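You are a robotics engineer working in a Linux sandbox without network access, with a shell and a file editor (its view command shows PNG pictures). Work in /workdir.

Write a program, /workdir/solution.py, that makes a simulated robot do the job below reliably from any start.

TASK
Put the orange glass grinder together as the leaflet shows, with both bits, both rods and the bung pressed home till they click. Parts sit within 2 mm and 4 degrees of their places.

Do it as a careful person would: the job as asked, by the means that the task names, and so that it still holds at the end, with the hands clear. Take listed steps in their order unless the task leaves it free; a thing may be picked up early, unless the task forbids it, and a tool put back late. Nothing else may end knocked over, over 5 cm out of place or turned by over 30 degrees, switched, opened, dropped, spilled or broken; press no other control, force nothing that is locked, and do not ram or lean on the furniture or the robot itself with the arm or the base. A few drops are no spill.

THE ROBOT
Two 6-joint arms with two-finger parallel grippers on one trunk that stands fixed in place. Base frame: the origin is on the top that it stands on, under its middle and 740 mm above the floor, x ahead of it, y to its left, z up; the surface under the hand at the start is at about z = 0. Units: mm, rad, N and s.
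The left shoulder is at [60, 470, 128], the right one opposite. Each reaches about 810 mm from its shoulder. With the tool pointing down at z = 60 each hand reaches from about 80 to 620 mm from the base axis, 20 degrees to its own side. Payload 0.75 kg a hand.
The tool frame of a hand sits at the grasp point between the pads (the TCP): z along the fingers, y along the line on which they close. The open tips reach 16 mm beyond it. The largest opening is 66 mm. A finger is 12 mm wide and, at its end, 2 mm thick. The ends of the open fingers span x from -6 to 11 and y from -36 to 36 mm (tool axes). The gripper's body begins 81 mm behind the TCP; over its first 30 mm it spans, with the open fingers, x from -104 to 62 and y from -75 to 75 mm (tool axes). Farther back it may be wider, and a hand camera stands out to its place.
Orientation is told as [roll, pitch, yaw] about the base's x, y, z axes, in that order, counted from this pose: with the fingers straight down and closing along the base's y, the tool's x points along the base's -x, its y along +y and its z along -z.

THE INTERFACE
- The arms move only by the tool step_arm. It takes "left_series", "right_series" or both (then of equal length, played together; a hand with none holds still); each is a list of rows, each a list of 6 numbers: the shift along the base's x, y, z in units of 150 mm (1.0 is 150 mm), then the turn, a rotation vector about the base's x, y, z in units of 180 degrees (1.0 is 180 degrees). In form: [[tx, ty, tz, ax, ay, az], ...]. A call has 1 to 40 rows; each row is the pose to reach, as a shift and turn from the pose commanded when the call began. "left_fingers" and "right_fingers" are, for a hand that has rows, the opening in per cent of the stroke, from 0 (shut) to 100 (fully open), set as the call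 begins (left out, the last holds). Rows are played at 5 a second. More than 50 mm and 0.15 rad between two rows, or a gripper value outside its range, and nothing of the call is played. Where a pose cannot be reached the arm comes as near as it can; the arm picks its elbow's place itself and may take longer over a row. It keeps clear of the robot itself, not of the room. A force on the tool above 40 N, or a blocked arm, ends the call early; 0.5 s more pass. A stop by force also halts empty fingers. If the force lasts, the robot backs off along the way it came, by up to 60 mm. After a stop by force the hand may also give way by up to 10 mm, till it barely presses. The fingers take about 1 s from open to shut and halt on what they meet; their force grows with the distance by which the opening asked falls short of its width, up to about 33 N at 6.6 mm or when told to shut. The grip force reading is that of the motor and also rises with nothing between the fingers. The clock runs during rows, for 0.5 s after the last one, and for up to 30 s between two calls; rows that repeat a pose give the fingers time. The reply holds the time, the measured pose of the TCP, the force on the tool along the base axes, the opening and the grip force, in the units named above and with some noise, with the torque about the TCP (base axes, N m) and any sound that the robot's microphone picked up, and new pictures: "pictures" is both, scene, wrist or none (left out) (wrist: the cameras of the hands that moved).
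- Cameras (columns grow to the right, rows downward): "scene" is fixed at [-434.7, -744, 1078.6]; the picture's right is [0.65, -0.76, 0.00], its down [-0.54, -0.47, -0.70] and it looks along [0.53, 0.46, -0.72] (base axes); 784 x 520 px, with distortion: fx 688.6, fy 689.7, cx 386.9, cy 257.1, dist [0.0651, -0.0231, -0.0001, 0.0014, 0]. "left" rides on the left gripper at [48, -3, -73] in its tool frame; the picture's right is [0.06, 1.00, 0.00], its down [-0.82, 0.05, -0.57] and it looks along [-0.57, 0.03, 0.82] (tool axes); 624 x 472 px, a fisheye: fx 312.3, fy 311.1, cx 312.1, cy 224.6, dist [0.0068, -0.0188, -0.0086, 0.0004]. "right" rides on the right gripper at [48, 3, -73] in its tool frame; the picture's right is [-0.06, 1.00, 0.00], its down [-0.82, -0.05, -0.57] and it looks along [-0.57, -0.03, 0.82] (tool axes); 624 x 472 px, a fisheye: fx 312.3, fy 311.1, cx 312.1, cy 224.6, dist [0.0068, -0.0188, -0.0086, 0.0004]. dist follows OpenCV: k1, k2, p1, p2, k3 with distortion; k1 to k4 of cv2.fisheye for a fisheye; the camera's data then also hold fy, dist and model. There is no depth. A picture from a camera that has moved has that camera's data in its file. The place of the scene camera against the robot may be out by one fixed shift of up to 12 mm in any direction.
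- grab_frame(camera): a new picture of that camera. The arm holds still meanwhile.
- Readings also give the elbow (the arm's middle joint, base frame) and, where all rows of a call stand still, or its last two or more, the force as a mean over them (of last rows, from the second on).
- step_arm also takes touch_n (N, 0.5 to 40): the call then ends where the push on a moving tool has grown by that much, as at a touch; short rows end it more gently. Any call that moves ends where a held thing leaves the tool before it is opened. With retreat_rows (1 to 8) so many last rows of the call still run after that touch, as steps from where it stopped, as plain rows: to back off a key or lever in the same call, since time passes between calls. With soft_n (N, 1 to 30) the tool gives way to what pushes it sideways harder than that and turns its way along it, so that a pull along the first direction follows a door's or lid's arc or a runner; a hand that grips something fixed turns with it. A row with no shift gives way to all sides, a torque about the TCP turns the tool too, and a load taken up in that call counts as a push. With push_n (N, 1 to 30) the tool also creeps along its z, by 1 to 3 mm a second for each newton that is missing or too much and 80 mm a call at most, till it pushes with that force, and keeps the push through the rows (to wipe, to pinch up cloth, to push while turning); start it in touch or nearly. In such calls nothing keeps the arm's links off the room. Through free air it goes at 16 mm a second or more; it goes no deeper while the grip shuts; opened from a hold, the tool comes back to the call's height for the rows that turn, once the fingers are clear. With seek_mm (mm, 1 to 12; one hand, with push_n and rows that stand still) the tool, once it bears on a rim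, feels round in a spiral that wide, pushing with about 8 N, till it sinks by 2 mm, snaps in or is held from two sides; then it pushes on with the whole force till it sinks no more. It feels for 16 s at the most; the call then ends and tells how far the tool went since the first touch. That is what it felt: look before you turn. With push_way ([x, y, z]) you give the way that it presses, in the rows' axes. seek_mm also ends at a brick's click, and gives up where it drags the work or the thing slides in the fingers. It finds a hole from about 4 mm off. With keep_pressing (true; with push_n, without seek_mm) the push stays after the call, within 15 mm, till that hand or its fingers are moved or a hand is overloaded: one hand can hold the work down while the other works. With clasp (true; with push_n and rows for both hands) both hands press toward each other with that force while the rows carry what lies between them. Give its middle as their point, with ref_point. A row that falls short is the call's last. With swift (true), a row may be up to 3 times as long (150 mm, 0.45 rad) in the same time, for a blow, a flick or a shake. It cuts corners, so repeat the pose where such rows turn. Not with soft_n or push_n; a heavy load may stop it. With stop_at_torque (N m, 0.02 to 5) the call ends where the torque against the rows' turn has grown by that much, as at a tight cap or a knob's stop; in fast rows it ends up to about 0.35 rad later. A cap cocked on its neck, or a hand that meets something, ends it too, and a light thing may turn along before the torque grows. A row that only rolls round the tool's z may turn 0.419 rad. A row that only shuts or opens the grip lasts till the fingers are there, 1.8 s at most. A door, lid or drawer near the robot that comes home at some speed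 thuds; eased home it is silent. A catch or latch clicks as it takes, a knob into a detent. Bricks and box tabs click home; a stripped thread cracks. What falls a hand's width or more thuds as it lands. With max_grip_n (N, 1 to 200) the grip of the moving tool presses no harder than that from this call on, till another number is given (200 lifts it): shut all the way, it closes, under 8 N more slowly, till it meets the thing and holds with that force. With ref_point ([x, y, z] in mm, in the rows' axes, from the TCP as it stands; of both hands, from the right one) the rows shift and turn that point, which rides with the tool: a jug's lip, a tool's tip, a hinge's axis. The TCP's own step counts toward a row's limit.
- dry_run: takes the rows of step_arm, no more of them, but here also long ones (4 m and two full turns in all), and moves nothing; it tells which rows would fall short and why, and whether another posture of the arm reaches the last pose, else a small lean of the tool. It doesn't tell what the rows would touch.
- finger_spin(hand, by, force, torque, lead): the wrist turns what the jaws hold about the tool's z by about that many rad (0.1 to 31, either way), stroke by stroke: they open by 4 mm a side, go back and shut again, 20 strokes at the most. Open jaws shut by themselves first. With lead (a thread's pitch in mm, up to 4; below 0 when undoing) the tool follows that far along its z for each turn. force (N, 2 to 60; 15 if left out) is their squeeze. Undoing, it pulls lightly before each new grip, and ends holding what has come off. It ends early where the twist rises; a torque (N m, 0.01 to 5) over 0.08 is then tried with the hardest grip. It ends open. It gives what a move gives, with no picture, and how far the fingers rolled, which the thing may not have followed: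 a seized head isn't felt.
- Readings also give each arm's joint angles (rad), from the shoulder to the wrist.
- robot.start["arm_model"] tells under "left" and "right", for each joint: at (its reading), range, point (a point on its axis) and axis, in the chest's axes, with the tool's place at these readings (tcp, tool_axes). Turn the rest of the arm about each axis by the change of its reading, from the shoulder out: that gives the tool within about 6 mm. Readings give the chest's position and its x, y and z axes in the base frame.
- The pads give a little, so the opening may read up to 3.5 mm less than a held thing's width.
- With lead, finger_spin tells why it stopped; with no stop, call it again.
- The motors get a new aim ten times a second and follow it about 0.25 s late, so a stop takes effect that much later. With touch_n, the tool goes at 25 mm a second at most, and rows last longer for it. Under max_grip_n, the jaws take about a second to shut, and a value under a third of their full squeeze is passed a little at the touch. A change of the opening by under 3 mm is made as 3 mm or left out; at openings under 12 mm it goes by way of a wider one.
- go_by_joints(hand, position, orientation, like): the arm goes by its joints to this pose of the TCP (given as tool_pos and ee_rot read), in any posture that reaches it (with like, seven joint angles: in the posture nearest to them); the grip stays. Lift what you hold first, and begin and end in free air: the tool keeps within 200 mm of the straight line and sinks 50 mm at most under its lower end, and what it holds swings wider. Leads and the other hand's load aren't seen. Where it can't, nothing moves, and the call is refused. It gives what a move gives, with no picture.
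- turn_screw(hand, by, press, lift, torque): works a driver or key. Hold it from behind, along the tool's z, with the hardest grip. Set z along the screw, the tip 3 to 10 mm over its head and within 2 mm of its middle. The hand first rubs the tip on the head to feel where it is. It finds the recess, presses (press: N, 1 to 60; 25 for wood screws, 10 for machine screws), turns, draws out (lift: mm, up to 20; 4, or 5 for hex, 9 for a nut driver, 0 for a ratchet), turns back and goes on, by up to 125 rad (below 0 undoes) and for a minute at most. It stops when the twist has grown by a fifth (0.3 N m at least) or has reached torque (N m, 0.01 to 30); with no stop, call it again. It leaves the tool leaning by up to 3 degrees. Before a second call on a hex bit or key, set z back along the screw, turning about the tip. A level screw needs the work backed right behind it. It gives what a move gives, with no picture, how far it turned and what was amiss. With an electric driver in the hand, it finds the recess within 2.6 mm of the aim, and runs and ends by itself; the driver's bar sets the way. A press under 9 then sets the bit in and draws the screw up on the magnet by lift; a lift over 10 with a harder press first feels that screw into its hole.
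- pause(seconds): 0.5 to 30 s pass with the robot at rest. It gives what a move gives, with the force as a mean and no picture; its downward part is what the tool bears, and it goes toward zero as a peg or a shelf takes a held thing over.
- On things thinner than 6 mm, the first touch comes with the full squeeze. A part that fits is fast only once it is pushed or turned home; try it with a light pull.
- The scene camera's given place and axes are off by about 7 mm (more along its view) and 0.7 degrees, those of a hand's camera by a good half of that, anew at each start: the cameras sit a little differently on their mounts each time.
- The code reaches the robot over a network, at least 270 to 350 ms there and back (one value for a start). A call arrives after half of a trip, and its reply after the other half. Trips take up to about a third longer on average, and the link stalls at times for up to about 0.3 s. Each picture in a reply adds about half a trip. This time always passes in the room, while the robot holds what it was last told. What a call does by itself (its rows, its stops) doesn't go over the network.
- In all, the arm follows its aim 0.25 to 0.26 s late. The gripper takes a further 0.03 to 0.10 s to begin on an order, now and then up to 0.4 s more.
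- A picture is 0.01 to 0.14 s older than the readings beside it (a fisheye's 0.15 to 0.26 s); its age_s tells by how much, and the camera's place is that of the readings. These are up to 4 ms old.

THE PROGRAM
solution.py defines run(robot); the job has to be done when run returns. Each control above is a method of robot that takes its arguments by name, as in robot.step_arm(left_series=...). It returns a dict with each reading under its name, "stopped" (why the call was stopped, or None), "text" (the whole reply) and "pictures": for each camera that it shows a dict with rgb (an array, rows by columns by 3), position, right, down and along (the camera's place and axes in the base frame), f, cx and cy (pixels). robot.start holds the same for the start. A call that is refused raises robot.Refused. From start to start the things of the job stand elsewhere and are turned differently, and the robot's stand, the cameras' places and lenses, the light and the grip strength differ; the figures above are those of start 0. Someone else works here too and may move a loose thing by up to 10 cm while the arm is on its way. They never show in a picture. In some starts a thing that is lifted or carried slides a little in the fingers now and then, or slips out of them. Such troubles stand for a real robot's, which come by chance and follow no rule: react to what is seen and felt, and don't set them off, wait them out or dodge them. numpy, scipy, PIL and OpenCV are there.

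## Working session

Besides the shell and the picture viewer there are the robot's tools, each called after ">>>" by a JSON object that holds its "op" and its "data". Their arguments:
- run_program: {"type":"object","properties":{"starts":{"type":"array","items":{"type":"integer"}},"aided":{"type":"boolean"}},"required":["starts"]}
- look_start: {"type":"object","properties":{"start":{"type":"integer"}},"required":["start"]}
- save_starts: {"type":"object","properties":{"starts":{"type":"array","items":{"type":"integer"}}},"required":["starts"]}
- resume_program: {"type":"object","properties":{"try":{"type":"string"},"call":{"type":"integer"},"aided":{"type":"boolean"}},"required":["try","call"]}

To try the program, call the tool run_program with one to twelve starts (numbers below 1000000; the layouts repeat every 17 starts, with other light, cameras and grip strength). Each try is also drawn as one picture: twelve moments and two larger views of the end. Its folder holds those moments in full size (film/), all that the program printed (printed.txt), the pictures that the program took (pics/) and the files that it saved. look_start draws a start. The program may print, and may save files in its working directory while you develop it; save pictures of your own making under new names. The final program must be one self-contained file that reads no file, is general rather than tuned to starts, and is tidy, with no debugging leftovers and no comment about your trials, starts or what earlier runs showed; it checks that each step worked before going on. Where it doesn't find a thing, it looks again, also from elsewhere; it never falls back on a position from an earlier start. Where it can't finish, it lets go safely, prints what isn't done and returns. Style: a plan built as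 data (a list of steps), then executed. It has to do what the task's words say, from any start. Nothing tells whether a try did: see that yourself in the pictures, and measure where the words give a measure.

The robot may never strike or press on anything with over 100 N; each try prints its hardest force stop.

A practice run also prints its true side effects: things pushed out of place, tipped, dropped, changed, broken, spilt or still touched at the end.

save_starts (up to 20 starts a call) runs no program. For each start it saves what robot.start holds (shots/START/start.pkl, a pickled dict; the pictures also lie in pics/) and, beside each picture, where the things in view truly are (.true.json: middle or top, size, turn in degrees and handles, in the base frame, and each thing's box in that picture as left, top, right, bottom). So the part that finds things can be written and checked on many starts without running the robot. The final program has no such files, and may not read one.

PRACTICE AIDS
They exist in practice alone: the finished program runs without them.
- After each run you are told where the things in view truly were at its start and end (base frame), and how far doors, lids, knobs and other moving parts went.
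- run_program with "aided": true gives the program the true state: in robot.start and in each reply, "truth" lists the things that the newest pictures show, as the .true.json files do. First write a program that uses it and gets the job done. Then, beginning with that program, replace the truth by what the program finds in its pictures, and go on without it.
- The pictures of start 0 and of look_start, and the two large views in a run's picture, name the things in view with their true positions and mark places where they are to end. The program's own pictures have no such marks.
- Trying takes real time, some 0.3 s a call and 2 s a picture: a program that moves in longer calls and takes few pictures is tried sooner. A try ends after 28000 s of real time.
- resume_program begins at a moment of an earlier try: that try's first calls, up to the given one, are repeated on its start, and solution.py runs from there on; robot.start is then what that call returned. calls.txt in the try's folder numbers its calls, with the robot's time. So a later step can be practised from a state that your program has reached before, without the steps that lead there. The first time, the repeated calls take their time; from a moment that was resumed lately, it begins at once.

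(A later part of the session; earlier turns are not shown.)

```bash
cd /workdir/dev; cat p60_room.py p70_rig.py
```

```text
# ------------------------------------------------------------------ keeping clear of things

def finger_span(z):
    """From where to where a finger reaches along the tool's x."""
    return max(-2 - 0.37 * (16 - z), -30), min(8 + 0.19 * (16 - z) + 0.35 * max(0, -25 - z), 28)


def pad_edges(opening):
    """Points along the edges of the fingers' inner faces, as spheres of no size."""
    return np.array([(x, side * opening / 2, z, 0) for z in range(16, -30, -3) for x in finger_span(z) for side in (1, -1)])


def hand_spheres(opening):
    """The gripper as spheres (x, y, z, radius) in tool axes, the roomier the farther from the tips."""
    spheres = []
    for z in (15, 11, 6, 0, -7, -15, -25, -37, -50, -66):
        thick, (far, near) = min(2 + 0.4 * (15 - z), 26), finger_span(z)
        for x in np.linspace(far + thick / 2, near - thick / 2, 3):
            spheres += [(x, side * (opening + thick) / 2, z, thick / 2 + 0.03 * (15 - z)) for side in (1, -1)]
    for x, y, z in itertools.product(np.linspace(-88, 46, 7), np.linspace(-59, 59, 6), (-97, -130)):
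        spheres.append((x, y, z, 23))
    return np.array(spheres + [(54, 0, -84, 26), (0, 0, -165, 55)])


def body_spheres(shape):
    """A held thing as spheres that fill the box round it."""
    low, high = shape.bounds
    radius = min(high - low) / 2
    axes = [np.linspace(a + radius, b - radius, int(np.ceil((b - a - 2 * radius) / 14)) + 1) for a, b in zip(low, high)]
    return np.array([(*p, radius) for p in itertools.product(*axes)])


class Room:
    """What an arm has to keep clear of: the table, the robot itself, and things as (shape, pose) pairs."""

    def __init__(self, belief, hand, things, other_arm=np.zeros((0, 4))):
        self.belief, self.hand, self.balls = belief, hand, other_arm
        self.things = [(shape, inverse(T), *shape.bounds) for shape, T in things + [(FIXED, np.eye(4))]]

    def gaps(self, points, radii):
        """The free room round spheres, up to 40 mm."""
        flat, radii = points.reshape(-1, 3), np.broadcast_to(radii, points.shape[:-1]).ravel()
        gaps = np.minimum(flat[:, 2] - radii, 40)
        for shape, back, low, high in self.things:
            local = apply(back, flat)
            near = np.flatnonzero(np.maximum(low - local, local - high).max(1) < gaps + radii)
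            gaps[near] = np.minimum(gaps[near], shape.distance(local[near]) - radii[near])
        for ball in self.balls:
            gaps = np.minimum(gaps, np.linalg.norm(flat - ball[:3], axis=1) - ball[3] - radii)
        return gaps.reshape(points.shape[:-1])

    def clearance(self, q, spheres):
        """The least free room round the arm and these spheres on its tool, for each row of joint angles."""
        elbow, wrist, T = self.belief.links_at(self.hand, q)
        forearm = wrist[:, None] + np.linspace(0, 1, 5)[:, None] * (elbow - wrist)[:, None]
        points = spheres[:, :3] @ T[:, :3, :3].transpose(0, 2, 1) + T[:, None, :3, 3]
        return self.gaps(np.concatenate([points, forearm], 1), np.r_[spheres[:, 3], [55] * 5]).min(1)

    @staticmethod
    def detours(start, goal):
        """Corners for a way from start to goal: first the plain ones, then ones drawn at random."""
        up, rng = np.array([0, -1, 0, 0, 1, 0.0]), np.random.default_rng(0)
        for a, b in sorted(itertools.product((0, 0.08, 0.16, 0.3, 0.5), repeat=2), key=sum):
            yield [start + a * up, goal + b * up]
        for (reach, height, lean), a in itertools.product(((300, 300, 0), (200, 300, 0), (420, 330, 15), (200, 380, 5)), (0, 0.1)):
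            yield [start + a * up, *[np.r_[q[0], over(0, reach, height, lean)[1:5], q[5]] for q in (start, goal)], goal + a * up]
        for _ in range(250):
            high = over(0, rng.uniform(200, 450), rng.uniform(230, 380), rng.uniform(0, 25))
            high[0] = start[0] + rng.random() * (goal[0] - start[0]) + rng.normal(0, 0.35)
            a, b = rng.choice((0, 0.08, 0.16, 0.3), 2)
            yield [start + a * up, np.r_[high[:5], start[5]], np.r_[high[:5], goal[5]], goal + b * up]

    def route(self, start, goal, spheres):
        """A path of joint angles that keeps clear of things, or None."""
        ends = self.clearance(np.array([start, goal]), spheres)
        low, high = np.minimum(LOW + 0.12, np.minimum(start, goal)), np.maximum(HIGH - 0.12, np.maximum(start, goal))
        best = (-np.inf, None)
        for count, detour in enumerate(self.detours(start, goal)):
            corners = [start, *np.clip(detour, low, high), goal]
            path = np.vstack([[start]] + [np.linspace(a, b, int(np.linalg.norm((b - a) * MM_PER_RAD) / 14) + 2)[1:]
                                          for a, b in zip(corners, corners[1:]) if np.any(a != b)])
            gone = np.r_[0, np.cumsum(np.linalg.norm(np.diff(path, axis=0) * MM_PER_RAD, axis=1))]
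            wanted = np.minimum(35, np.minimum(ends[0] - 1 + 0.2 * gone, ends[1] - 1 + 0.2 * (gone[-1] - gone)))
            clearance = self.clearance(path, spheres)
            spare = np.min(clearance - wanted)
            if spare > best[0] and clearance.min() > min(*ends, 12) - 4:
                best = (spare, path)
            if best[0] >= -0.1 * max(0, count - 30):
                break
        return best[1]


def strain(q):
    """How ill postures suit the arm; infinite where it cannot take them."""
    margin = np.minimum(q - LOW, HIGH - q)
    cost = 8 * np.maximum(0, 0.45 - margin[..., 2]) ** 2 + 6 * np.maximum(0, 0.7 - margin[..., 4]) ** 2
    cost += 0.1 * q[..., 3] ** 2 + 0.02 * q[..., 5] ** 2 + 0.5 * np.maximum(0, 0.5 - margin[..., 5])
    return np.where((margin > [0.1, 0.1, 0.2, 0.6, 0.08, 0.15]).all(-1) & (q[..., 4] > 0.25), cost, np.inf)


def paced(path, pace=42):
    """Rows along a path, so many mm apart, eased in and out."""
    steps = np.abs(np.diff(path, axis=0))
    steps = np.maximum(np.linalg.norm(steps * MM_PER_RAD, axis=1), steps[:, 3:].max(1) * 330)
    gone = np.r_[0, np.cumsum(steps + 1e-9)]
    speeds = np.ones(int(gone[-1] / pace) + 3)
    speeds[0], speeds[-2:] = 0.5, (0.6, 0.25)
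    marks = np.cumsum(speeds) / speeds.sum() * gone[-1]
    return np.stack([np.interp(marks, gone, column) for column in path.T], 1)

# ------------------------------------------------------------------ moving and looking

PARKED = over(0, 230, 320)
LOOKOUTS = [(40, 200, 0), (55, 400, 0), (95, 200, 0), (10, 400, 0), (35, 350, 20), (-15, 200, 0), (75, 330, 0)]  # waist, reach, lean


class Trouble(Exception):
    """Something went otherwise than meant."""


def raised(T, height):
    return frame(EZ * height) @ T


def steering(T, goal):
    """A small shift (x, y, turn about z) that takes a frame most of the way to a pose near it."""
    error = (np.kron(np.eye(2), T[:3, :3]) @ offset(T, goal))[[0, 1, 5]]
    return np.clip(0.75 * error, (-2, -2, -0.01), (2, 2, 0.01))


class Rig:
    """The arms and their cameras, with all that is believed about the table."""

    def __init__(self, robot):
        self.robot, self.arms = robot, {hand: Arm(robot, hand) for hand in HANDS}
        self.belief = Belief(self.arms.values())
        self.table, self.shunned = {hand: [] for hand in HANDS}, {hand: [] for hand in HANDS}
        self.widths, self.pictures, self.fast, self.twists = {}, {}, set(), itertools.cycle((0, 0.5, -0.5))
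        for hand, arm in self.arms.items():
            mount = camera_mount([Picture(robot.start["pictures"][hand])], arm.side, arm.opening)
            self.belief.place(hand + " camera", mount, hand, spread(0.3, 0.3, 0.3, 0.2, 0.2, 0.2))

    def held(self, hand):
        return next((name for name in self.belief.things() if self.belief.parent[name] == hand), None)

    def holder(self, name):
        parent = self.belief.parent.get(name)
        return parent if parent in HANDS else None

    @staticmethod
    def nearer_hand(spot):
        return HANDS[int(spot[1] < 0)]

    def room(self, hand, but=(), extra=(), alone=False):
        """What the hand has to keep clear of; if alone, the other arm counts as parked."""
        other = HANDS[hand == "left"]
        elbow, wrist, T = self.belief.links_at(other, PARKED if alone else self.arms[other].joints)
        balls = [(*p, 55) for p in np.linspace(elbow, wrist, 5)] + [(*apply(T, (-20, 0, -125)), 115), (*apply(T, (0, 0, -35)), 62)]
        things = [(KINDS[name].shape, self.belief.where(name)) for name in self.belief.things()
                  if name not in but and name != self.held(hand)]
        return Room(self.belief, hand, things + list(extra), np.array(balls))

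    def spheres(self, hand, opening=0):
        """The hand and what it holds, as spheres in the tool's axes."""
        spheres, name = hand_spheres(max(opening, self.arms[hand].opening)), self.held(hand)
        if name:
            body = body_spheres(KINDS[name].shape)
            spheres = np.vstack([spheres, np.c_[apply(self.belief.where(name, hand), body[:, :3]), body[:, 3]]])
        return spheres

    def update(self, hand):
        """Takes in the arm's readings, and what was heard of the thing that it holds."""
        arm = self.arms[hand]
        self.belief.track(arm)
        while arm.heard:
            sound = arm.heard.pop(0)
            if "pop" in sound:
                self.fast.discard(self.held(hand))
            if "snap" in sound or "click" in sound:
                self.fast.add(self.held(hand))

    def follow(self, hand, path, **options):
        """Moves along the path of joint angles."""
        self.arms[hand].regain_aim()
        stopped = self.arms[hand].follow(path, **options)
        self.update(hand)
        if stopped:
            raise Trouble(stopped)

    def play(self, hand, steps, **options):
        """Plays small steps of the joints from the present aim."""
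        arm = self.arms[hand]
        stopped = arm.send(arm.aim + steps, **options)
        self.update(hand)
        return stopped

    def hold(self, hand, rows, **options):
        return self.play(hand, np.zeros((rows, 6)), **options)

    def ease(self, hand):
        """Takes the strain off the joints, so that the hand neither presses nor springs away when it lets go."""
        self.arms[hand].lose_aim()
        self.arms[hand].regain_aim()
        self.update(hand)
        self.belief.loosen(hand, self.belief.BEND / 2)

    def go(self, hand, goal, opening=None):
        """Travels through free air to these joint angles."""
        if np.abs(goal - self.arms[hand].joints).max() > 0.04:
            path = self.room(hand).route(self.arms[hand].joints, goal, self.spheres(hand, opening or 0))
            if path is None:
                raise Trouble(f"the {hand} arm has no free way")
            self.follow(hand, paced(path, 30 if self.held(hand) else 42), opening=opening)
        elif opening is not None:
            self.hold(hand, 4, opening=opening)

    def slide(self, hand, name, pose, pace=6.0):
        """Moves the hand, or what it holds, straight to a pose at so many mm a row."""
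        start = self.belief.where(name)
        d = offset(start, pose)
        rows = int(max(np.linalg.norm(d[:3]), 100 * np.linalg.norm(d[3:])) / pace) + 1
        poses = np.array([nudge(start, share * d) for share in np.r_[np.arange(1, rows) / (rows - 0.6), 1]])
        path = self.belief.joints_for(hand, poses @ self.belief.where(hand, name))
        if np.any((path < LOW) | (path > HIGH)) or np.abs(np.diff(np.vstack([self.arms[hand].joints, path]), axis=0)).max() > 0.4:
            raise Trouble(f"the {hand} arm can't go straight there")
        self.follow(hand, path)

    def lift(self, hand, height):
        self.slide(hand, hand, raised(self.belief.where(hand), height))

    def miss(self, name, pose):
        """How far the frame is from a pose: sideways and upward in mm, and turned in degrees."""
        T = self.belief.where(name)
        return np.linalg.norm((T - pose)[:2, 3]), (T - pose)[2, 3], np.linalg.norm(offset(T, pose)[3:]) / DEG

    def steps(self, hand, name, shifts, drop=0.0, push=0.0):
        """Turns of the aim that shift the frame by (x, y, turn about z), let it down by so many mm and make it press
        straight down with so many N more. The shoulder and the elbow stick most, so they have no part in the shift."""
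        b, fine = self.belief, [0, 3, 4, 5]
        rates = np.kron(np.eye(2), b.where(name)[:3, :3]) @ riding(b.where(name, hand)) @ jacobian(self.arms[hand].joints)
        weights = np.array([1, 1, 0.3, 30, 30, KINDS[name].size.max() / 2 if name in KINDS and KINDS[name].repeats else 10])
        steer = np.zeros((6, 6))
        steer[fine] = np.linalg.pinv(weights[:, None] * rates[:, fine], rcond=0.005) * weights
        return shifts @ steer[:, [0, 1, 5]].T + np.linalg.solve(rates, -drop * np.eye(6)[2]) - push * rates[2] / STIFFNESS

    def lower(self, hand, name, pose, within=None):
        """After a move downward: lets the hand, or what it holds, on down to a pose in small steps, steering
        it to within so many mm if that is asked. Tells whether it got there before something bore it."""
        lost = waits = 0
        while lost < (0.5 if self.arms[hand].force[2] > 9 else 4.5):
            sideways, height, _ = self.miss(name, pose)
            if height < 1 and (within is None or sideways < within or waits > 5):
                return True
            drop = 0 if height < 1 else min(height, np.clip(height / 4, 2.5, 7))
            step = self.steps(hand, name, steering(self.belief.where(name), pose) * (within is not None), drop)
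            stopped = self.play(hand, np.array([step, step]))
            if stopped:
                raise Trouble(stopped)
            lost, waits = max(0, lost + 0.7 * drop - (height - self.miss(name, pose)[1])), waits + (drop == 0)
        return False

    def close_in(self, hand, name, goal, top, last, look):
        """From the top height over a goal, comes down by sight till the hand, or what it holds, stands true at the last."""
        look()
        for start in ((top + last) / 2, last + 14, last + 14):
            for height in (start, last):
                fall = self.miss(name, raised(goal(), height))[1]
                self.slide(hand, name, raised(goal(), height))
                look()
            sideways, height, turned = self.miss(name, raised(goal(), last))
            print("   close", name, np.round((fall, sideways, height, turned), 2))  #D
            if fall > 4 and sideways < 3.5 and height > -5 and turned < 1.5:
                break

    def view(self, hand):
        """A new picture, with its colours set right by those of the table."""
        data = self.robot.grab_frame(camera=hand)["pictures"][hand]
        if len(self.table[hand]) < 4:
            rgb = np.asarray(data["rgb"], float).reshape(-1, 3)[::7]
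            self.table[hand].append(rgb[(rgb[:, 1] > 1.2 * rgb[:, 0] + 3) & (rgb[:, 2] > 1.15 * rgb[:, 0])])
        picture = Picture(data, COLOURS["table"][:3] / np.median(np.vstack(self.table[hand]), 0))
        opening = self.widths[hand] if self.held(hand) else self.arms[hand].opening
        mask_fingers(picture, self.belief.pose[hand + " camera"], opening)
        self.pictures[hand] = picture
        return View(self.belief, hand, picture)

    def look(self, hand, wanted=()):
        """Takes a picture and learns from the wanted things and from the large ones near by."""
        view = self.view(hand)
        marks = [name for name in ("base", "grid", "pan", "stand") if name in self.belief.things() and name not in wanted]
        view.seen = [name for name in marks + list(wanted) if view.follow(name, 0.01 if name in wanted else 0.3)]
        return view

    def survey(self, wanted):
        """Looks over the table from ever more places till the wanted things are found anew, and then closely
        at the spots that might be them. Tells what is still missing."""
        missing, hints, twist = [name for name in KINDS if name in wanted], [], next(self.twists) * np.eye(6)[5]

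        def scan(hand, q):
            self.go(hand, q, None if self.held(hand) else 66)
            view = self.look(hand)
            missing[:] = [name for name in missing if not view.find(name)]
            return view.hints

        self.park()
        for (waist, reach, lean), (hand, arm) in itertools.product(LOOKOUTS, self.arms.items()):
            if missing:
                hints += scan(hand, over(-arm.side * waist, reach, 320, lean) + twist)
                if reach > 250:
                    self.go(hand, PARKED)
        visited = []
        for _, name, spot in sorted(hints, key=lambda hint: -hint[0]):
            if name in missing and len(visited) < 6 and all(np.linalg.norm(spot - other) > 50 for other in visited):
                hand = self.nearer_hand(spot)
                self.park(but=hand)
                q = self.viewpoint(hand, name, 170, PARKED, [], spot)
                if q is not None:
                    visited.append(spot)
                    scan(hand, q)
        self.park()
        return missing

    def park(self, but=None):
        for hand in HANDS:
            if hand != but:
                self.go(hand, PARKED)

    def viewpoint(self, hand, name, distance, near, used, spot=None):
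        """Joint angles with a free view of the thing, or of the spot where it might be; near to some and unlike those used."""
        b, room = self.belief, self.room(hand)
        spot, mount = apply(b.where(name), KINDS[name].middle) if spot is None else spot, b.pose[hand + " camera"]
        aimed = inverse(frame(apply(mount, (distance + 0.6 * KINDS[name].size.max()) * np.array([0, -0.27, 0.96]))))
        tools = np.array([frame(spot, turn(EZ * heading * DEG) @ turn(-EY * lean * DEG) @ DOWN) @ aimed
                          for heading, lean in itertools.product(range(0, 360, 15), (0, 15, 30, 45))])
        q, eyes = b.joints_for(hand, tools), (tools @ mount)[:, :3, 3]
        cost = strain(q) + 0.3 * np.abs(q - near).sum(1) + np.abs(tools[:, 2, 2] + 0.96)
        cost += np.where(room.clearance(q, self.spheres(hand, 66)) > 25, 0, np.inf)
        between = eyes[:, None] + np.linspace(0, 0.9, 16)[:, None] * (spot - eyes)[:, None]
        cost += 0.5 * np.maximum(0, 8 - self.room(hand, [name] + b.riders(name)).gaps(between, 0).min(1))
        for other in used:
            cost += 3 * np.exp(-np.sum((q - other) ** 2, 1))
        return q[cost.argmin()] if np.isfinite(cost.min()) else None

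    def vantage(self, hand, name, tool):
        """Joint angles that put the tool as near that pose as gives a fair view of the thing past what the hand holds."""
        b, held, rated = self.belief, self.held(hand), []
        shifts = np.array(list(itertools.product(range(-120, 121, 30), range(-120, 121, 30), (0, 40))))
        tools = np.array([frame(shift) @ tool for shift in shifts])
        q = b.joints_for(hand, tools)
        costs = np.linalg.norm(shifts, axis=1) / 200 + 0.2 * strain(q)
        costs += np.where(self.room(hand).clearance(q, self.spheres(hand)) > np.where(shifts.any(1), 15, -np.inf), 0, np.inf)
        for i in np.argsort(costs):
            if rated and costs[i] >= min(rated)[0]:
                break
            back = inverse(tools[i] @ b.pose[hand + " camera"])
            load = [(KINDS[held].shape, b.where(held, hand + " camera"))]
            share = Patch(self.pictures[hand], KINDS[name].shape, back @ b.where(name), load).rate()[2]
            rated.append((costs[i] + 3 * max(0, 0.4 - share), i))
        return q[min(rated)[1]]

    def locate(self, hand, name, near=None):
        """Takes a close look at the thing, from near these joint angles; if it is no longer there, looks for it from elsewhere."""
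        self.park(but=hand)
        b, used, near = self.belief, [], self.arms[hand].joints if near is None else near
        for attempt, distance in enumerate((150, 190, 280, 170, 230)):
            under = b.parent[name]
            if attempt == 3 and self.survey([under if under == "stand" else name]):
                raise Trouble(f"can't find the {name}")
            q = self.viewpoint(hand, name, distance, near, used + self.shunned[hand])
            if q is None:
                continue
            used.append(q)
            self.go(hand, q, None if self.held(hand) else 66)
            before, view = b.where(name), self.look(hand, [name] if under else [])
            found = name in view.seen if under else view.find(name) or name in view.seen
            if found or under and (view.find(under) and view.follow(name, 0.01) or view.find(name)):
                if distance < 200 and np.linalg.norm((b.where(name) - before)[:3, 3]) < 40:
                    return
                used = []
        if used:
            raise Trouble(f"can't get a close look at the {name}")
```

```bash
cd /workdir/dev; cat p55_view.py p40_arm.py
```

```text
# ------------------------------------------------------------------ finding things in a picture

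STILL = spread(0.1, 0.1, 0.15, 0.05, 0.05, 0.05)


class Sight:
    """How a thing expected at some pose, with that covariance, shows in a picture.

    Colours narrow down a vague pose before the edges are fitted. A thing that rides on another,
    or in a hand, mirrors what is near it; so its edges count for more than its colours.
    """

    def __init__(self, view, shape, T, covariance, others, parent=None):
        picture, self.fit, self.score, self.support, self.merit = view.picture, None, 0.0, 0.0, 0.0
        patch = Patch(picture, shape, T, others)
        self.distance = np.linalg.norm(apply(T, np.mean(shape.bounds, 0)))
        reach = np.ptp(shape.bounds, axis=0).max() / 2
        vague = np.sqrt(np.trace(covariance[:3, :3]) + reach ** 2 * np.trace(covariance[3:, 3:])) / self.distance > 0.016
        vague &= parent is None
        if vague and len(patch.points) > 30:
            patch = Patch(picture, shape, patch.search(covariance), others)
            patch = Patch(picture, shape, patch.search(covariance / 16, 4), others)
        _, self.agreement, self.share = patch.rate()
        if not vague or self.share > 0.1 and self.agreement > 0.25:
            fit = functools.partial(Fit, picture, shape, others=others, up=view.up, parent=parent)
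            self.fit = fit(patch.pose, covariance, slack=3.0 if vague else None)
            while shape.period and self.fit.support > 40 and self.fit.score < 0.76:  # a pattern nearly fits one period aside, too
                beside = [fit(self.fit.pose @ frame(shape.period * way), spread(1, 1, 1, 1, 1, 1)) for way in (EX, -EX, EY, -EY)]
                best = max(beside, key=lambda other: other.merit)
                if best.merit < self.fit.merit + 12:
                    break
                self.fit = best
            self.score, self.support, self.merit = self.fit.score, self.fit.support, self.fit.merit
            _, self.agreement, self.share = Patch(picture, shape, self.fit.pose, others).rate()
        pixels = np.median(np.ptp(shape.bounds, axis=0)) * picture.focal[0] / self.distance
        self.agreement = min(1.0, self.agreement * (1 + 6 / pixels))  # blur dulls the colours of what looks small
        self.worth = self.score * self.agreement
        self.good = self.support > 6 and self.score > 0.38 and self.agreement > 0.4 and self.worth > 0.24
        self.good |= not vague and self.support > 10 and self.score > (0.34 if parent in HANDS else 0.44 if parent and reach < 20 else 0.52)


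class View:
    """A picture of a hand's camera, held against the belief."""

    def __init__(self, belief, hand, picture):
        self.belief, self.hand, self.picture, self.camera = belief, hand, picture, hand + " camera"
        self.up, self.seen, self.hints = belief.where(self.camera)[2, :3], [], []

    def bodies(self, but=()):
        """The known things, as the camera should see them."""
        things = [(KINDS[name].shape, self.belief.where(name, self.camera)) for name in self.belief.things() if name not in but]
        return things + [(FIXED, inverse(self.belief.where(self.camera)))]

    def shows(self, name):
        """The share of the thing that should be in view."""
        return Patch(self.picture, KINDS[name].shape, self.belief.where(name, self.camera), self.bodies([name])).rate()[2]

    def sight(self, name, slack=0, start=np.zeros(6)):
        T, covariance = nudge(self.belief.where(name, self.camera), start), self.belief.doubt(name, self.camera)
        return Sight(self, KINDS[name].shape, T, covariance + self.blur(name) + slack, self.bodies([name]), self.belief.parent[name])

    def blur(self, name):
        """What a fit is off by, beyond its own noise."""
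        kind = KINDS[name]
        far = np.linalg.norm(apply(self.belief.where(name, self.camera), kind.middle)) / 100
        mm, degrees = 0.05 + 0.08 * far, 0.05 + 5 * far / kind.size.max()
        return spread(mm, mm, mm, degrees, degrees, degrees)

    def learn(self, name, sight, limit=60):
        """Takes a sight into the belief, unless it is poor or at odds with it."""
        if not sight.good:
            return False
        measured = (name, self.camera, sight.fit.pose, sight.fit.info, sight.fit.pull, self.blur(name))
        sight.surprise = self.belief.surprise(*measured)
        if sight.surprise < limit:
            self.belief.observe(*measured)
            self.belief.scores[name] = max(sight.score, self.belief.scores.get(name, 0))
        return sight.surprise < limit

    def blobs(self, kind, but):
        """Rays to spots of the thing's colours that nothing known accounts for, with the height of what lies under them."""
        picture, eye = self.picture, self.belief.where(self.camera)
        mask = (np.max([picture.likeness(c) for c in kind.colours], 0) > 0.5) & (picture.clear > 0)
        v, u = (2 * i for i in np.nonzero(mask[::2, ::2]))
        rays = picture.rays(np.c_[u, v])
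        down = rays @ eye[:3, :3].T
        ground = eye[:3, 3] - down * (eye[2, 3] / np.minimum(down[:, 2:], -1e-3))
        depth, _, colour = cast_all(self.bodies(but), rays, -3.0)
        alike = [NAMES.index(c) for c in kind.colours]
        keep = (np.abs(ground[:, :2] - (300, 0)) < (480, 700)).all(1) & ~np.isin(colour, alike)
        if "leaflet" in self.belief.things() and "leaflet" not in but:
            keep &= np.isinf(cast_all([(KINDS["leaflet"].shape, self.belief.where("leaflet", self.camera))], rays, -6.0)[0])
        mask = np.zeros((mask.shape[0] // 2 + 1, mask.shape[1] // 2 + 1), np.uint8)
        mask[v[keep] // 2, u[keep] // 2] = 1
        count, labels = cv2.connectedComponents(cv2.dilate(mask, np.ones((3, 3), np.uint8)))
        label, table, found = labels[v // 2, u // 2] * keep, picture.likeness("table")[::2, ::2] > 0.4, []
        for i in np.flatnonzero(np.bincount(label, minlength=count)[1:] > 2) + 1:
            ray, under = unit(rays[label == i].mean(0)), np.median(depth[label == i])
            slope = -(eye[2, :3] @ ray)
            height = max(0, eye[2, 3] - slope * under)
            area = np.sum(label == i) * (2 * (eye[2, 3] - height) / slope / picture.focal[0]) ** 2
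            blob = (labels == i).astype(np.uint8)[:table.shape[0], :table.shape[1]]
            ring = (cv2.dilate(blob, np.ones((5, 5), np.uint8)) > blob) & (picture.clear[::2, ::2] > 0)
            ratio = area / np.prod(np.sort(kind.size)[1:])
            if slope > 0.35 and 0.03 < ratio < 4 and (height > 0 or table[ring].sum() > 0.3 * ring.sum()):
                found.append((abs(np.log(ratio / 0.7)), ray, height))
        return [blob[1:] for blob in sorted(found, key=lambda blob: blob[0])[:4]]

    def attempt(self, shape, guess, covariance, but):
        self.belief.place("guess", guess, None, covariance)
        T, doubt = self.belief.where("guess", self.camera), self.belief.doubt("guess", self.camera)
        sight = Sight(self, shape, T, doubt + STILL, self.bodies(but))
        sight.guess, sight.covariance = guess, covariance
        sight.worth *= 1 if guess[2, 2] > 0.8 else 0.9 if guess[2, 2] > -0.8 else 0.85  # things mostly stand upright
        return sight

    def guesses(self, kind, shape, rest, ray, height, others):
        """Poses in which the thing would rest so with its middle near that ray, the likeliest first."""
        eye, rated = self.belief.where(self.camera), []
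        same = kind.repeats if abs(rest[2, 2]) > 0.99 else 1
        for yaw in np.arange(0, 360 / same, 22.5 if kind.size.max() > 100 else 30) if same else [0]:
            T = frame((0, 0, height), turn(EZ * yaw * DEG)) @ rest
            middle, way = apply(T, kind.middle), eye[:3, :3] @ ray
            T = frame(eye[:3, 3] + way * (middle[2] - eye[2, 3]) / way[2] - middle) @ T
            patch = Patch(self.picture, shape, inverse(eye) @ T, others)
            if kind.size.max() < 100 and len(patch.points) > 30:
                patch = Patch(self.picture, shape, patch.search(lying(T, 5, 10), 3), others)
            rated.append((patch.rate()[0], eye @ patch.pose))
        return [T for _, T in sorted(rated, key=lambda pair: -pair[0])]

    def examine(self, name, ray, height, but):
        """The best sight of the thing on that ray."""
        kind, others, sights = KINDS[name], self.bodies(but), []
        load = {rider: self.belief.where(rider, name)[:3, 3] for rider in self.belief.riders(name)}
        load = ON_STAND if name == "stand" and name not in self.belief.things() else load
        shape, mm = kind.shape.loaded([(KINDS[rider].shape, shift) for rider, shift in load.items()]), 0.15 * kind.size.max()
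        for rest in kind.rests:
            for T in self.guesses(kind, shape, rest, ray, height, others)[:2]:
                sights.append(self.attempt(shape, T, lying(T, mm, 14, height > 0), but))
        best, tested = max(sights, key=lambda sight: sight.worth), None
        while best.fit and kind.repeats == 1 and best is not tested and len(sights) < 11:
            found, tested = level(self.belief.where(self.camera) @ best.fit.pose, best.guess), best
            for quarter in range(1, 4) if kind.size[0] / kind.size[1] < 1.2 else [2]:
                T = found @ frame(rotation=turn(EZ * quarter * np.pi / 2))
                sights.append(self.attempt(shape, T, lying(T, 0.3 * mm, 3, height > 0), but))
            best = max(sights, key=lambda sight: sight.worth)
        return best

    def leaflet(self):
        """Sights of the leaflet, for which each orange picture on white is taken as its view from above."""
        picture, eye = self.picture, self.belief.where(self.camera)
        paper = cv2.blur(picture.likeness("white") * picture.clear, (51, 51)) > 0.3
        printed = cv2.blur(picture.likeness("orange") * picture.clear * paper, (9, 9)) > 0.12
        _, _, boxes, _ = cv2.connectedComponentsWithStats(printed.astype(np.uint8))
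        T = frame(rotation=turn(-EZ * np.pi / 2)) @ KINDS["leaflet"].rests[0]
        panel, sights = apply(T, (102, 0, 44)), []
        for box in sorted(boxes[1:], key=lambda box: -box[2] * box[3])[:8]:
            way = eye[:3, :3] @ picture.rays(box[:2] + box[2:4] / 2)
            if min(box[2:4]) > 22 and way[2] < -0.3:
                guess = frame(eye[:3, 3] + way * (panel[2] - eye[2, 3]) / way[2] - panel) @ T
                A = riding(frame((-102, 0, -44)))
                sights.append(self.attempt(KINDS["leaflet"].shape, guess, A @ lying(T, 8, 8) @ A.T + spread(1, 1, 1, 1, 0.3, 0.3), ["leaflet"]))
        return [sight for sight in sights if sight.support > 16]

    def find(self, name):
        """Looks all over the picture for the thing, and tells whether it was found. Spots that might be it are kept as hints."""
        b, kind, but = self.belief, KINDS[name], [name] + self.belief.riders(name)
        twins = [apply(b.where(n, self.camera), kind.middle) for n in b.things() if n != name and KINDS[n] is kind]
        sights = self.leaflet() if name == "leaflet" else []
        for ray, height in [] if name == "leaflet" else self.blobs(kind, but):
            sight = self.examine(name, ray, height, but)
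            self.hints.append((sight.worth + 0.3 * (height == 0), name, apply(sight.guess, kind.middle)))
            rivals = [n for n in KINDS if n != name and KINDS[n].colours is kind.colours is YELLOWS]
            if sight.good and all(self.examine(n, ray, height, but).worth < sight.worth for n in rivals):
                if all(angle_between(apply(sight.fit.pose, kind.middle), twin) * sight.distance > 15 for twin in twins):
                    sights.append(sight)
        if b.parent.get(name, "") is None and not b.riders(name) and self.shows(name) > 0.6:
            sights.append(self.attempt(kind.shape, b.where(name), lying(b.where(name), 2, 4), but))
            sights[-1].worth *= 1.1
        sights = [s for s in sights if s.good and s.worth > 0.28 and s.score > 0.44 and (name == "leaflet" or s.share > 0.6 and s.distance < 620)]
        if not sights:
            return False
        best = max(sights, key=lambda sight: sight.worth)
        T = level(self.belief.where(self.camera) @ best.fit.pose, best.guess)
        for rider, shift in ON_STAND.items() if name == "stand" and name not in self.belief.things() else ():
            self.belief.place(rider, frame(shift), name, spread(0.6, 0.6, 0.3, 1.5, 1.5, 0.5))
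        self.belief.place(name, T, None, best.covariance + lying(T, 60, 30) - lying(T, 0, 0))
        if not kind.repeats:  # a round thing's own turn means nothing, so it is kept from wandering
            self.belief.observe(name, None, T, np.diag([0, 0, 0, 0, 0, 1e6]))
        return self.learn(name, best, np.inf)

    def slacks(self, name):
        """Covariances of how the thing may have moved unseen, a little and a lot; in the fingers it slides down and swivels."""
        belief, parent = self.belief, self.belief.parent[name]
        if parent is None:
            return [lying(belief.where(name), 4, 4)]
        if name in belief.seated:
            return [belief.PLAY / 4]
        if parent not in HANDS:
            return [spread(1.5, 1.5, 1.5, 2, 2, 2), spread(4, 4, 4, 5, 5, 5)]
        A, down = riding(inverse(PAD) @ belief.pose[name]), np.r_[belief.where(parent)[2, :3] * (1, 0, 1), 0, 0, 0]
        return [A @ (spread(mm, 0.3, mm, 0.7, degrees, 0.7) + 16 * np.outer(down, down)) @ A.T for mm, degrees in ((1, 2), (2.5, 9))]

    def follow(self, name, least):
        """Learns from the thing if at least that share should be in view, and if it is about where it was.
        A held thing that fits worse than it did is looked for more widely."""
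        belief, held = self.belief, self.belief.parent[name] in HANDS
        T = belief.where(name, self.camera)
        if np.linalg.norm(T[:3, 3]) > 550 or self.shows(name) < least:
            return False
        first, slacks = self.sight(name), self.slacks(name)
        if first.score > 0.62 and not held and self.learn(name, first):
            return True
        worse = held and first.score < 0.87 * belief.scores.get(name, 0)
        for slack in slacks[1:] if worse else slacks:
            starts = [(slack, np.zeros(6))] + [(slack, start) for start in main_ways(slack) if not first.good]
            if worse:
                A = riding(inverse(PAD) @ belief.pose[name])
                starts += [(slacks[0], A[:, 4] * degrees * DEG) for degrees in range(-18, 19, 4)]
            rated = []
            for covariance, start in starts:
                sight = self.sight(name, covariance, start)
                moved = offset(T, sight.fit.pose) if sight.fit else start
                rated.append((sight.merit - 0.4 * moved @ np.linalg.solve(slack + self.blur(name), moved), sight))
            merit, second = max(rated, key=lambda pair: pair[0])
            if merit < first.merit + 1.5 + 0.03 * first.support and self.learn(name, first, 30):
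                return True
            if second.good and second.score > 0.45:
                belief.loosen(name, slack)
                return self.learn(name, second)
        return False


def main_ways(covariance):
    """The three largest moves that the covariance makes likely, either way."""
    scale = np.array([1, 1, 1, 30, 30, 30])
    sizes, ways = np.linalg.eigh(covariance * np.outer(scale, scale))
    ways = (1.5 * ways * np.sqrt(np.abs(sizes))).T[3:] / scale
    return np.vstack([ways, -ways])


def lying(T, mm, degrees, askew=False):
    """Covariance of a thing at T that may be shifted and turned on a level top."""
    A = riding(frame(rotation=T[:3, :3]))
    return A @ (spread(mm, mm, 3, 6, 6, degrees) if askew else spread(mm, mm, 0.2, 0.15, 0.15, degrees)) @ A.T


def level(T, like):
    """The pose nearest to T that rests as `like` does."""
    R = T[:3, :3] @ like[:3, :3].T
    return frame((*T[:2, 3], like[2, 3]), turn(EZ * np.arctan2(R[1, 0] - R[0, 1], R[0, 0] + R[1, 1])) @ like[:3, :3])


# ------------------------------------------------------------------ the arms

UPPER_ARM, FOREARM, HAND = np.array([59.55, 0, 300.0]), 300.0, 199.75
TOOL_AXES = np.array([[0, 0, 1], [0, 1, 0], [-1, 0, 0.0]])
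LOW = np.array([-3.05, -1.81, -1.33, -3.05, 0.0, -3.05])
HIGH = np.array([3.05, 1.22, 1.53, 3.05, 2.19, 3.05])
MM_PER_RAD = np.array([450, 500, 400, 200, 200, 100.0])
STIFFNESS = np.array([150, 200, 310, 80, 125, 40.0]) * 1000  # N mm / rad
DOWN = np.diag([-1.0, 1, -1])


def about(axis, angles):
    """Rotation matrices about the x, y or z axis (0, 1, 2) for an array of angles."""
    R = np.zeros(np.shape(angles) + (3, 3))
    i, j = (axis + 1) % 3, (axis + 2) % 3
    R[..., axis, axis] = 1
    R[..., i, i] = R[..., j, j] = np.cos(angles)
    R[..., j, i] = np.sin(angles)
    R[..., i, j] = -np.sin(angles)
    return R


def links(q):
    """Elbow, wrist and tool frame, counted from the shoulder, for one or many sets of joint angles."""
    upper = about(2, q[..., 0]) @ about(1, q[..., 1])
    lower = upper @ about(1, q[..., 2])
    hand = lower @ about(0, q[..., 3]) @ about(1, q[..., 4]) @ about(0, q[..., 5])
    elbow = upper @ UPPER_ARM
    wrist = elbow + FOREARM * lower[..., 0]
    T = np.zeros(q.shape[:-1] + (4, 4))
    T[..., :3, :3], T[..., :3, 3], T[..., 3, 3] = hand @ TOOL_AXES, wrist + HAND * hand[..., 0], 1
    return elbow, wrist, T


def forward(q):
    return links(q)[2]


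def backward(T):
    """Joint angles for tool frames counted from the shoulder; out of reach, the arm is stretched."""
    wrist = T[..., :3, 3] - HAND * T[..., :3, 2]
    far, upper = np.linalg.norm(wrist, axis=-1), np.linalg.norm(UPPER_ARM)
    rise = np.arcsin(wrist[..., 2] / far)
    at_shoulder = np.arccos(np.clip((upper ** 2 + far ** 2 - FOREARM ** 2) / (2 * upper * far), -1, 1))
    at_wrist = np.arccos(np.clip((FOREARM ** 2 + far ** 2 - upper ** 2) / (2 * FOREARM * far), -1, 1))
    waist = np.arctan2(wrist[..., 1], wrist[..., 0])
    shoulder = np.arctan2(UPPER_ARM[2], UPPER_ARM[0]) - rise - at_shoulder
    R = about(1, rise - at_wrist) @ about(2, -waist) @ T[..., :3, :3] @ TOOL_AXES.T
    return np.stack([waist, shoulder, at_wrist - rise - shoulder, np.arctan2(R[..., 1, 0], -R[..., 2, 0]),
                     np.arccos(np.clip(R[..., 0, 0], -1, 1)), np.arctan2(R[..., 0, 1], R[..., 0, 2])], -1)


def jacobian(q):
    """The nudge of the tool for a turn of each joint."""
    T = inverse(forward(q)) @ forward(q + 1e-6 * np.eye(6))
    return np.c_[T[:, :3, 3], T[:, 2, 1], T[:, 0, 2], T[:, 1, 0]].T / 1e-6


def over(waist, reach, height, lean=0):
    """Joint angles with the tool at that reach and height, leaning outward by so many degrees."""
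    return backward(frame(rotation=turn(EZ * waist * DEG)) @ frame((reach, 0, height - 128), turn(-EY * lean * DEG) @ DOWN))


def dead_band(q):
    """How far each joint sags from its aim, and by how much more the aim must lead it before it turns."""
    reach = np.hypot(*links(q)[1][:2])
    return np.array([0, 0.053 * reach, 6.5, 0, 0, 0]) * 1e-3, np.array([3, 6 + 0.032 * reach, 3, 3.5, 4.5, 3.5]) * 1e-3


class Arm:
    """One arm in its own joint angles: where they are and what they are told."""

    WORTH_TURNING_BACK = np.array([1, 5, 3, 2, 2, 2]) * 1e-3

    def __init__(self, robot, name):
        self.robot, self.name = robot, name
        self.side = 1 if name == "left" else -1
        self.shoulder = frame(np.add(robot.start["arm_model"][name]["point"][1], robot.start["chest position"]))
        self.bias, self.heard = np.zeros(6), []
        self.read(robot.start)
        self.lose_aim()

    def read(self, reply):
        self.reply = reply
        rotation = Rotation.from_euler("xyz", reply[self.name + "_ee_rot"]).as_matrix() @ DOWN
        self.joints = backward(inverse(self.shoulder) @ frame(reply[self.name + "_tool_pos"], rotation))
        self.opening = reply[self.name + "_grip_width"]
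        self.force = np.array(reply[self.name + "_force"])
        self.heard += re.findall("heard:(.*)", reply.get("text", ""))

    def lose_aim(self):
        """After the robot has moved the aim by itself, it can only be guessed."""
        self.aim, self.aim_known = self.joints - dead_band(self.joints)[0] + self.bias, False

    def regain_aim(self):
        """Sets an unknown aim outright to where the arm stands."""
        if not self.aim_known:
            self.bias = np.zeros(6)
            self.lose_aim()
            T = self.shoulder @ forward(self.aim)
            try:
                self.read(self.robot.go_by_joints(hand=self.name, position=T[:3, 3].tolist(), like=list(self.reply[self.name + "_joint angles"]),
                                                  orientation=Rotation.from_matrix(T[:3, :3] @ DOWN).as_euler("xyz").tolist()))
                self.aim_known = True
            except self.robot.Refused:
                pass

    def lead(self, path):
        """Aims that take the joints along the path in spite of their friction, and which way each is driven last."""
        aims, anchor, aim, driven = [], self.joints, self.aim, np.zeros(6)
        for q in path:
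            sag, play = dead_band(q)
            way = np.sign(q - anchor)
            back = way * (aim - anchor + sag - self.bias) < 0
            moved = np.abs(q - anchor) > np.where(back, self.WORTH_TURNING_BACK, 0.0007)
            aim = np.where(moved, q - sag + self.bias + way * play, aim)
            anchor, driven = np.where(moved, q, anchor), np.where(moved, way, driven)
            aims.append(aim)
        return np.array(aims), driven

    def send(self, aims, opening=None, **options):
        """Plays the aims, with rows put in where they lie too far apart; tells why it stopped early."""
        rows = [self.aim]
        for aim in aims:
            d = offset(forward(rows[-1]), forward(aim))
            n = int(max(np.linalg.norm(d[:3]) / 46, np.linalg.norm(d[3:]) / 0.14)) + 1
            rows += list(np.linspace(rows[-1], aim, n + 1)[1:])
        rows = np.array(rows[1:])
        if opening is not None:
            options[self.name + "_fingers"] = float(np.clip(opening / 0.66, 0, 100))
        while len(rows):
            start, T = forward(self.aim), forward(rows[:40])
            turns = Rotation.from_matrix(T[:, :3, :3] @ start[:3, :3].T).as_rotvec()
            n = int(np.argmax(np.r_[np.linalg.norm(turns, axis=1), 4] > 2.9))
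            series = np.c_[(T[:, :3, 3] - start[:3, 3]) / 150, turns / np.pi][:n]
            self.read(self.robot.step_arm(**{self.name + "_series": series.tolist()}, **options))
            self.aim, rows = rows[n - 1], rows[n:]
            astray = "out of reach" in self.reply["text"] or np.abs(self.aim - self.joints).max() > 0.16
            if self.reply["stopped"] or astray:
                self.lose_aim()
                return self.reply["stopped"] or ("the arm fell short of its way" if astray else None)
        return None

    def follow(self, path, **options):
        """Moves through free air along the path of joint angles, and learns from where the joints come to rest."""
        before = self.joints
        aims, driven = self.lead(path)
        stopped = self.send(np.vstack([aims, aims[-1], aims[-1]]), **options)
        if not stopped:
            sag, play = dead_band(self.joints)
            miss = self.aim - self.joints + sag - driven * play - self.bias
            turned = (driven != 0) & (np.abs(self.joints - before) > 0.004)
            stuck = (driven != 0) & (miss * driven > 0)
            self.bias += np.where(turned | stuck, [0.4, 0.8, 0.6, 0.4, 0.4, 0.4] * miss, 0)
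        return stopped
```

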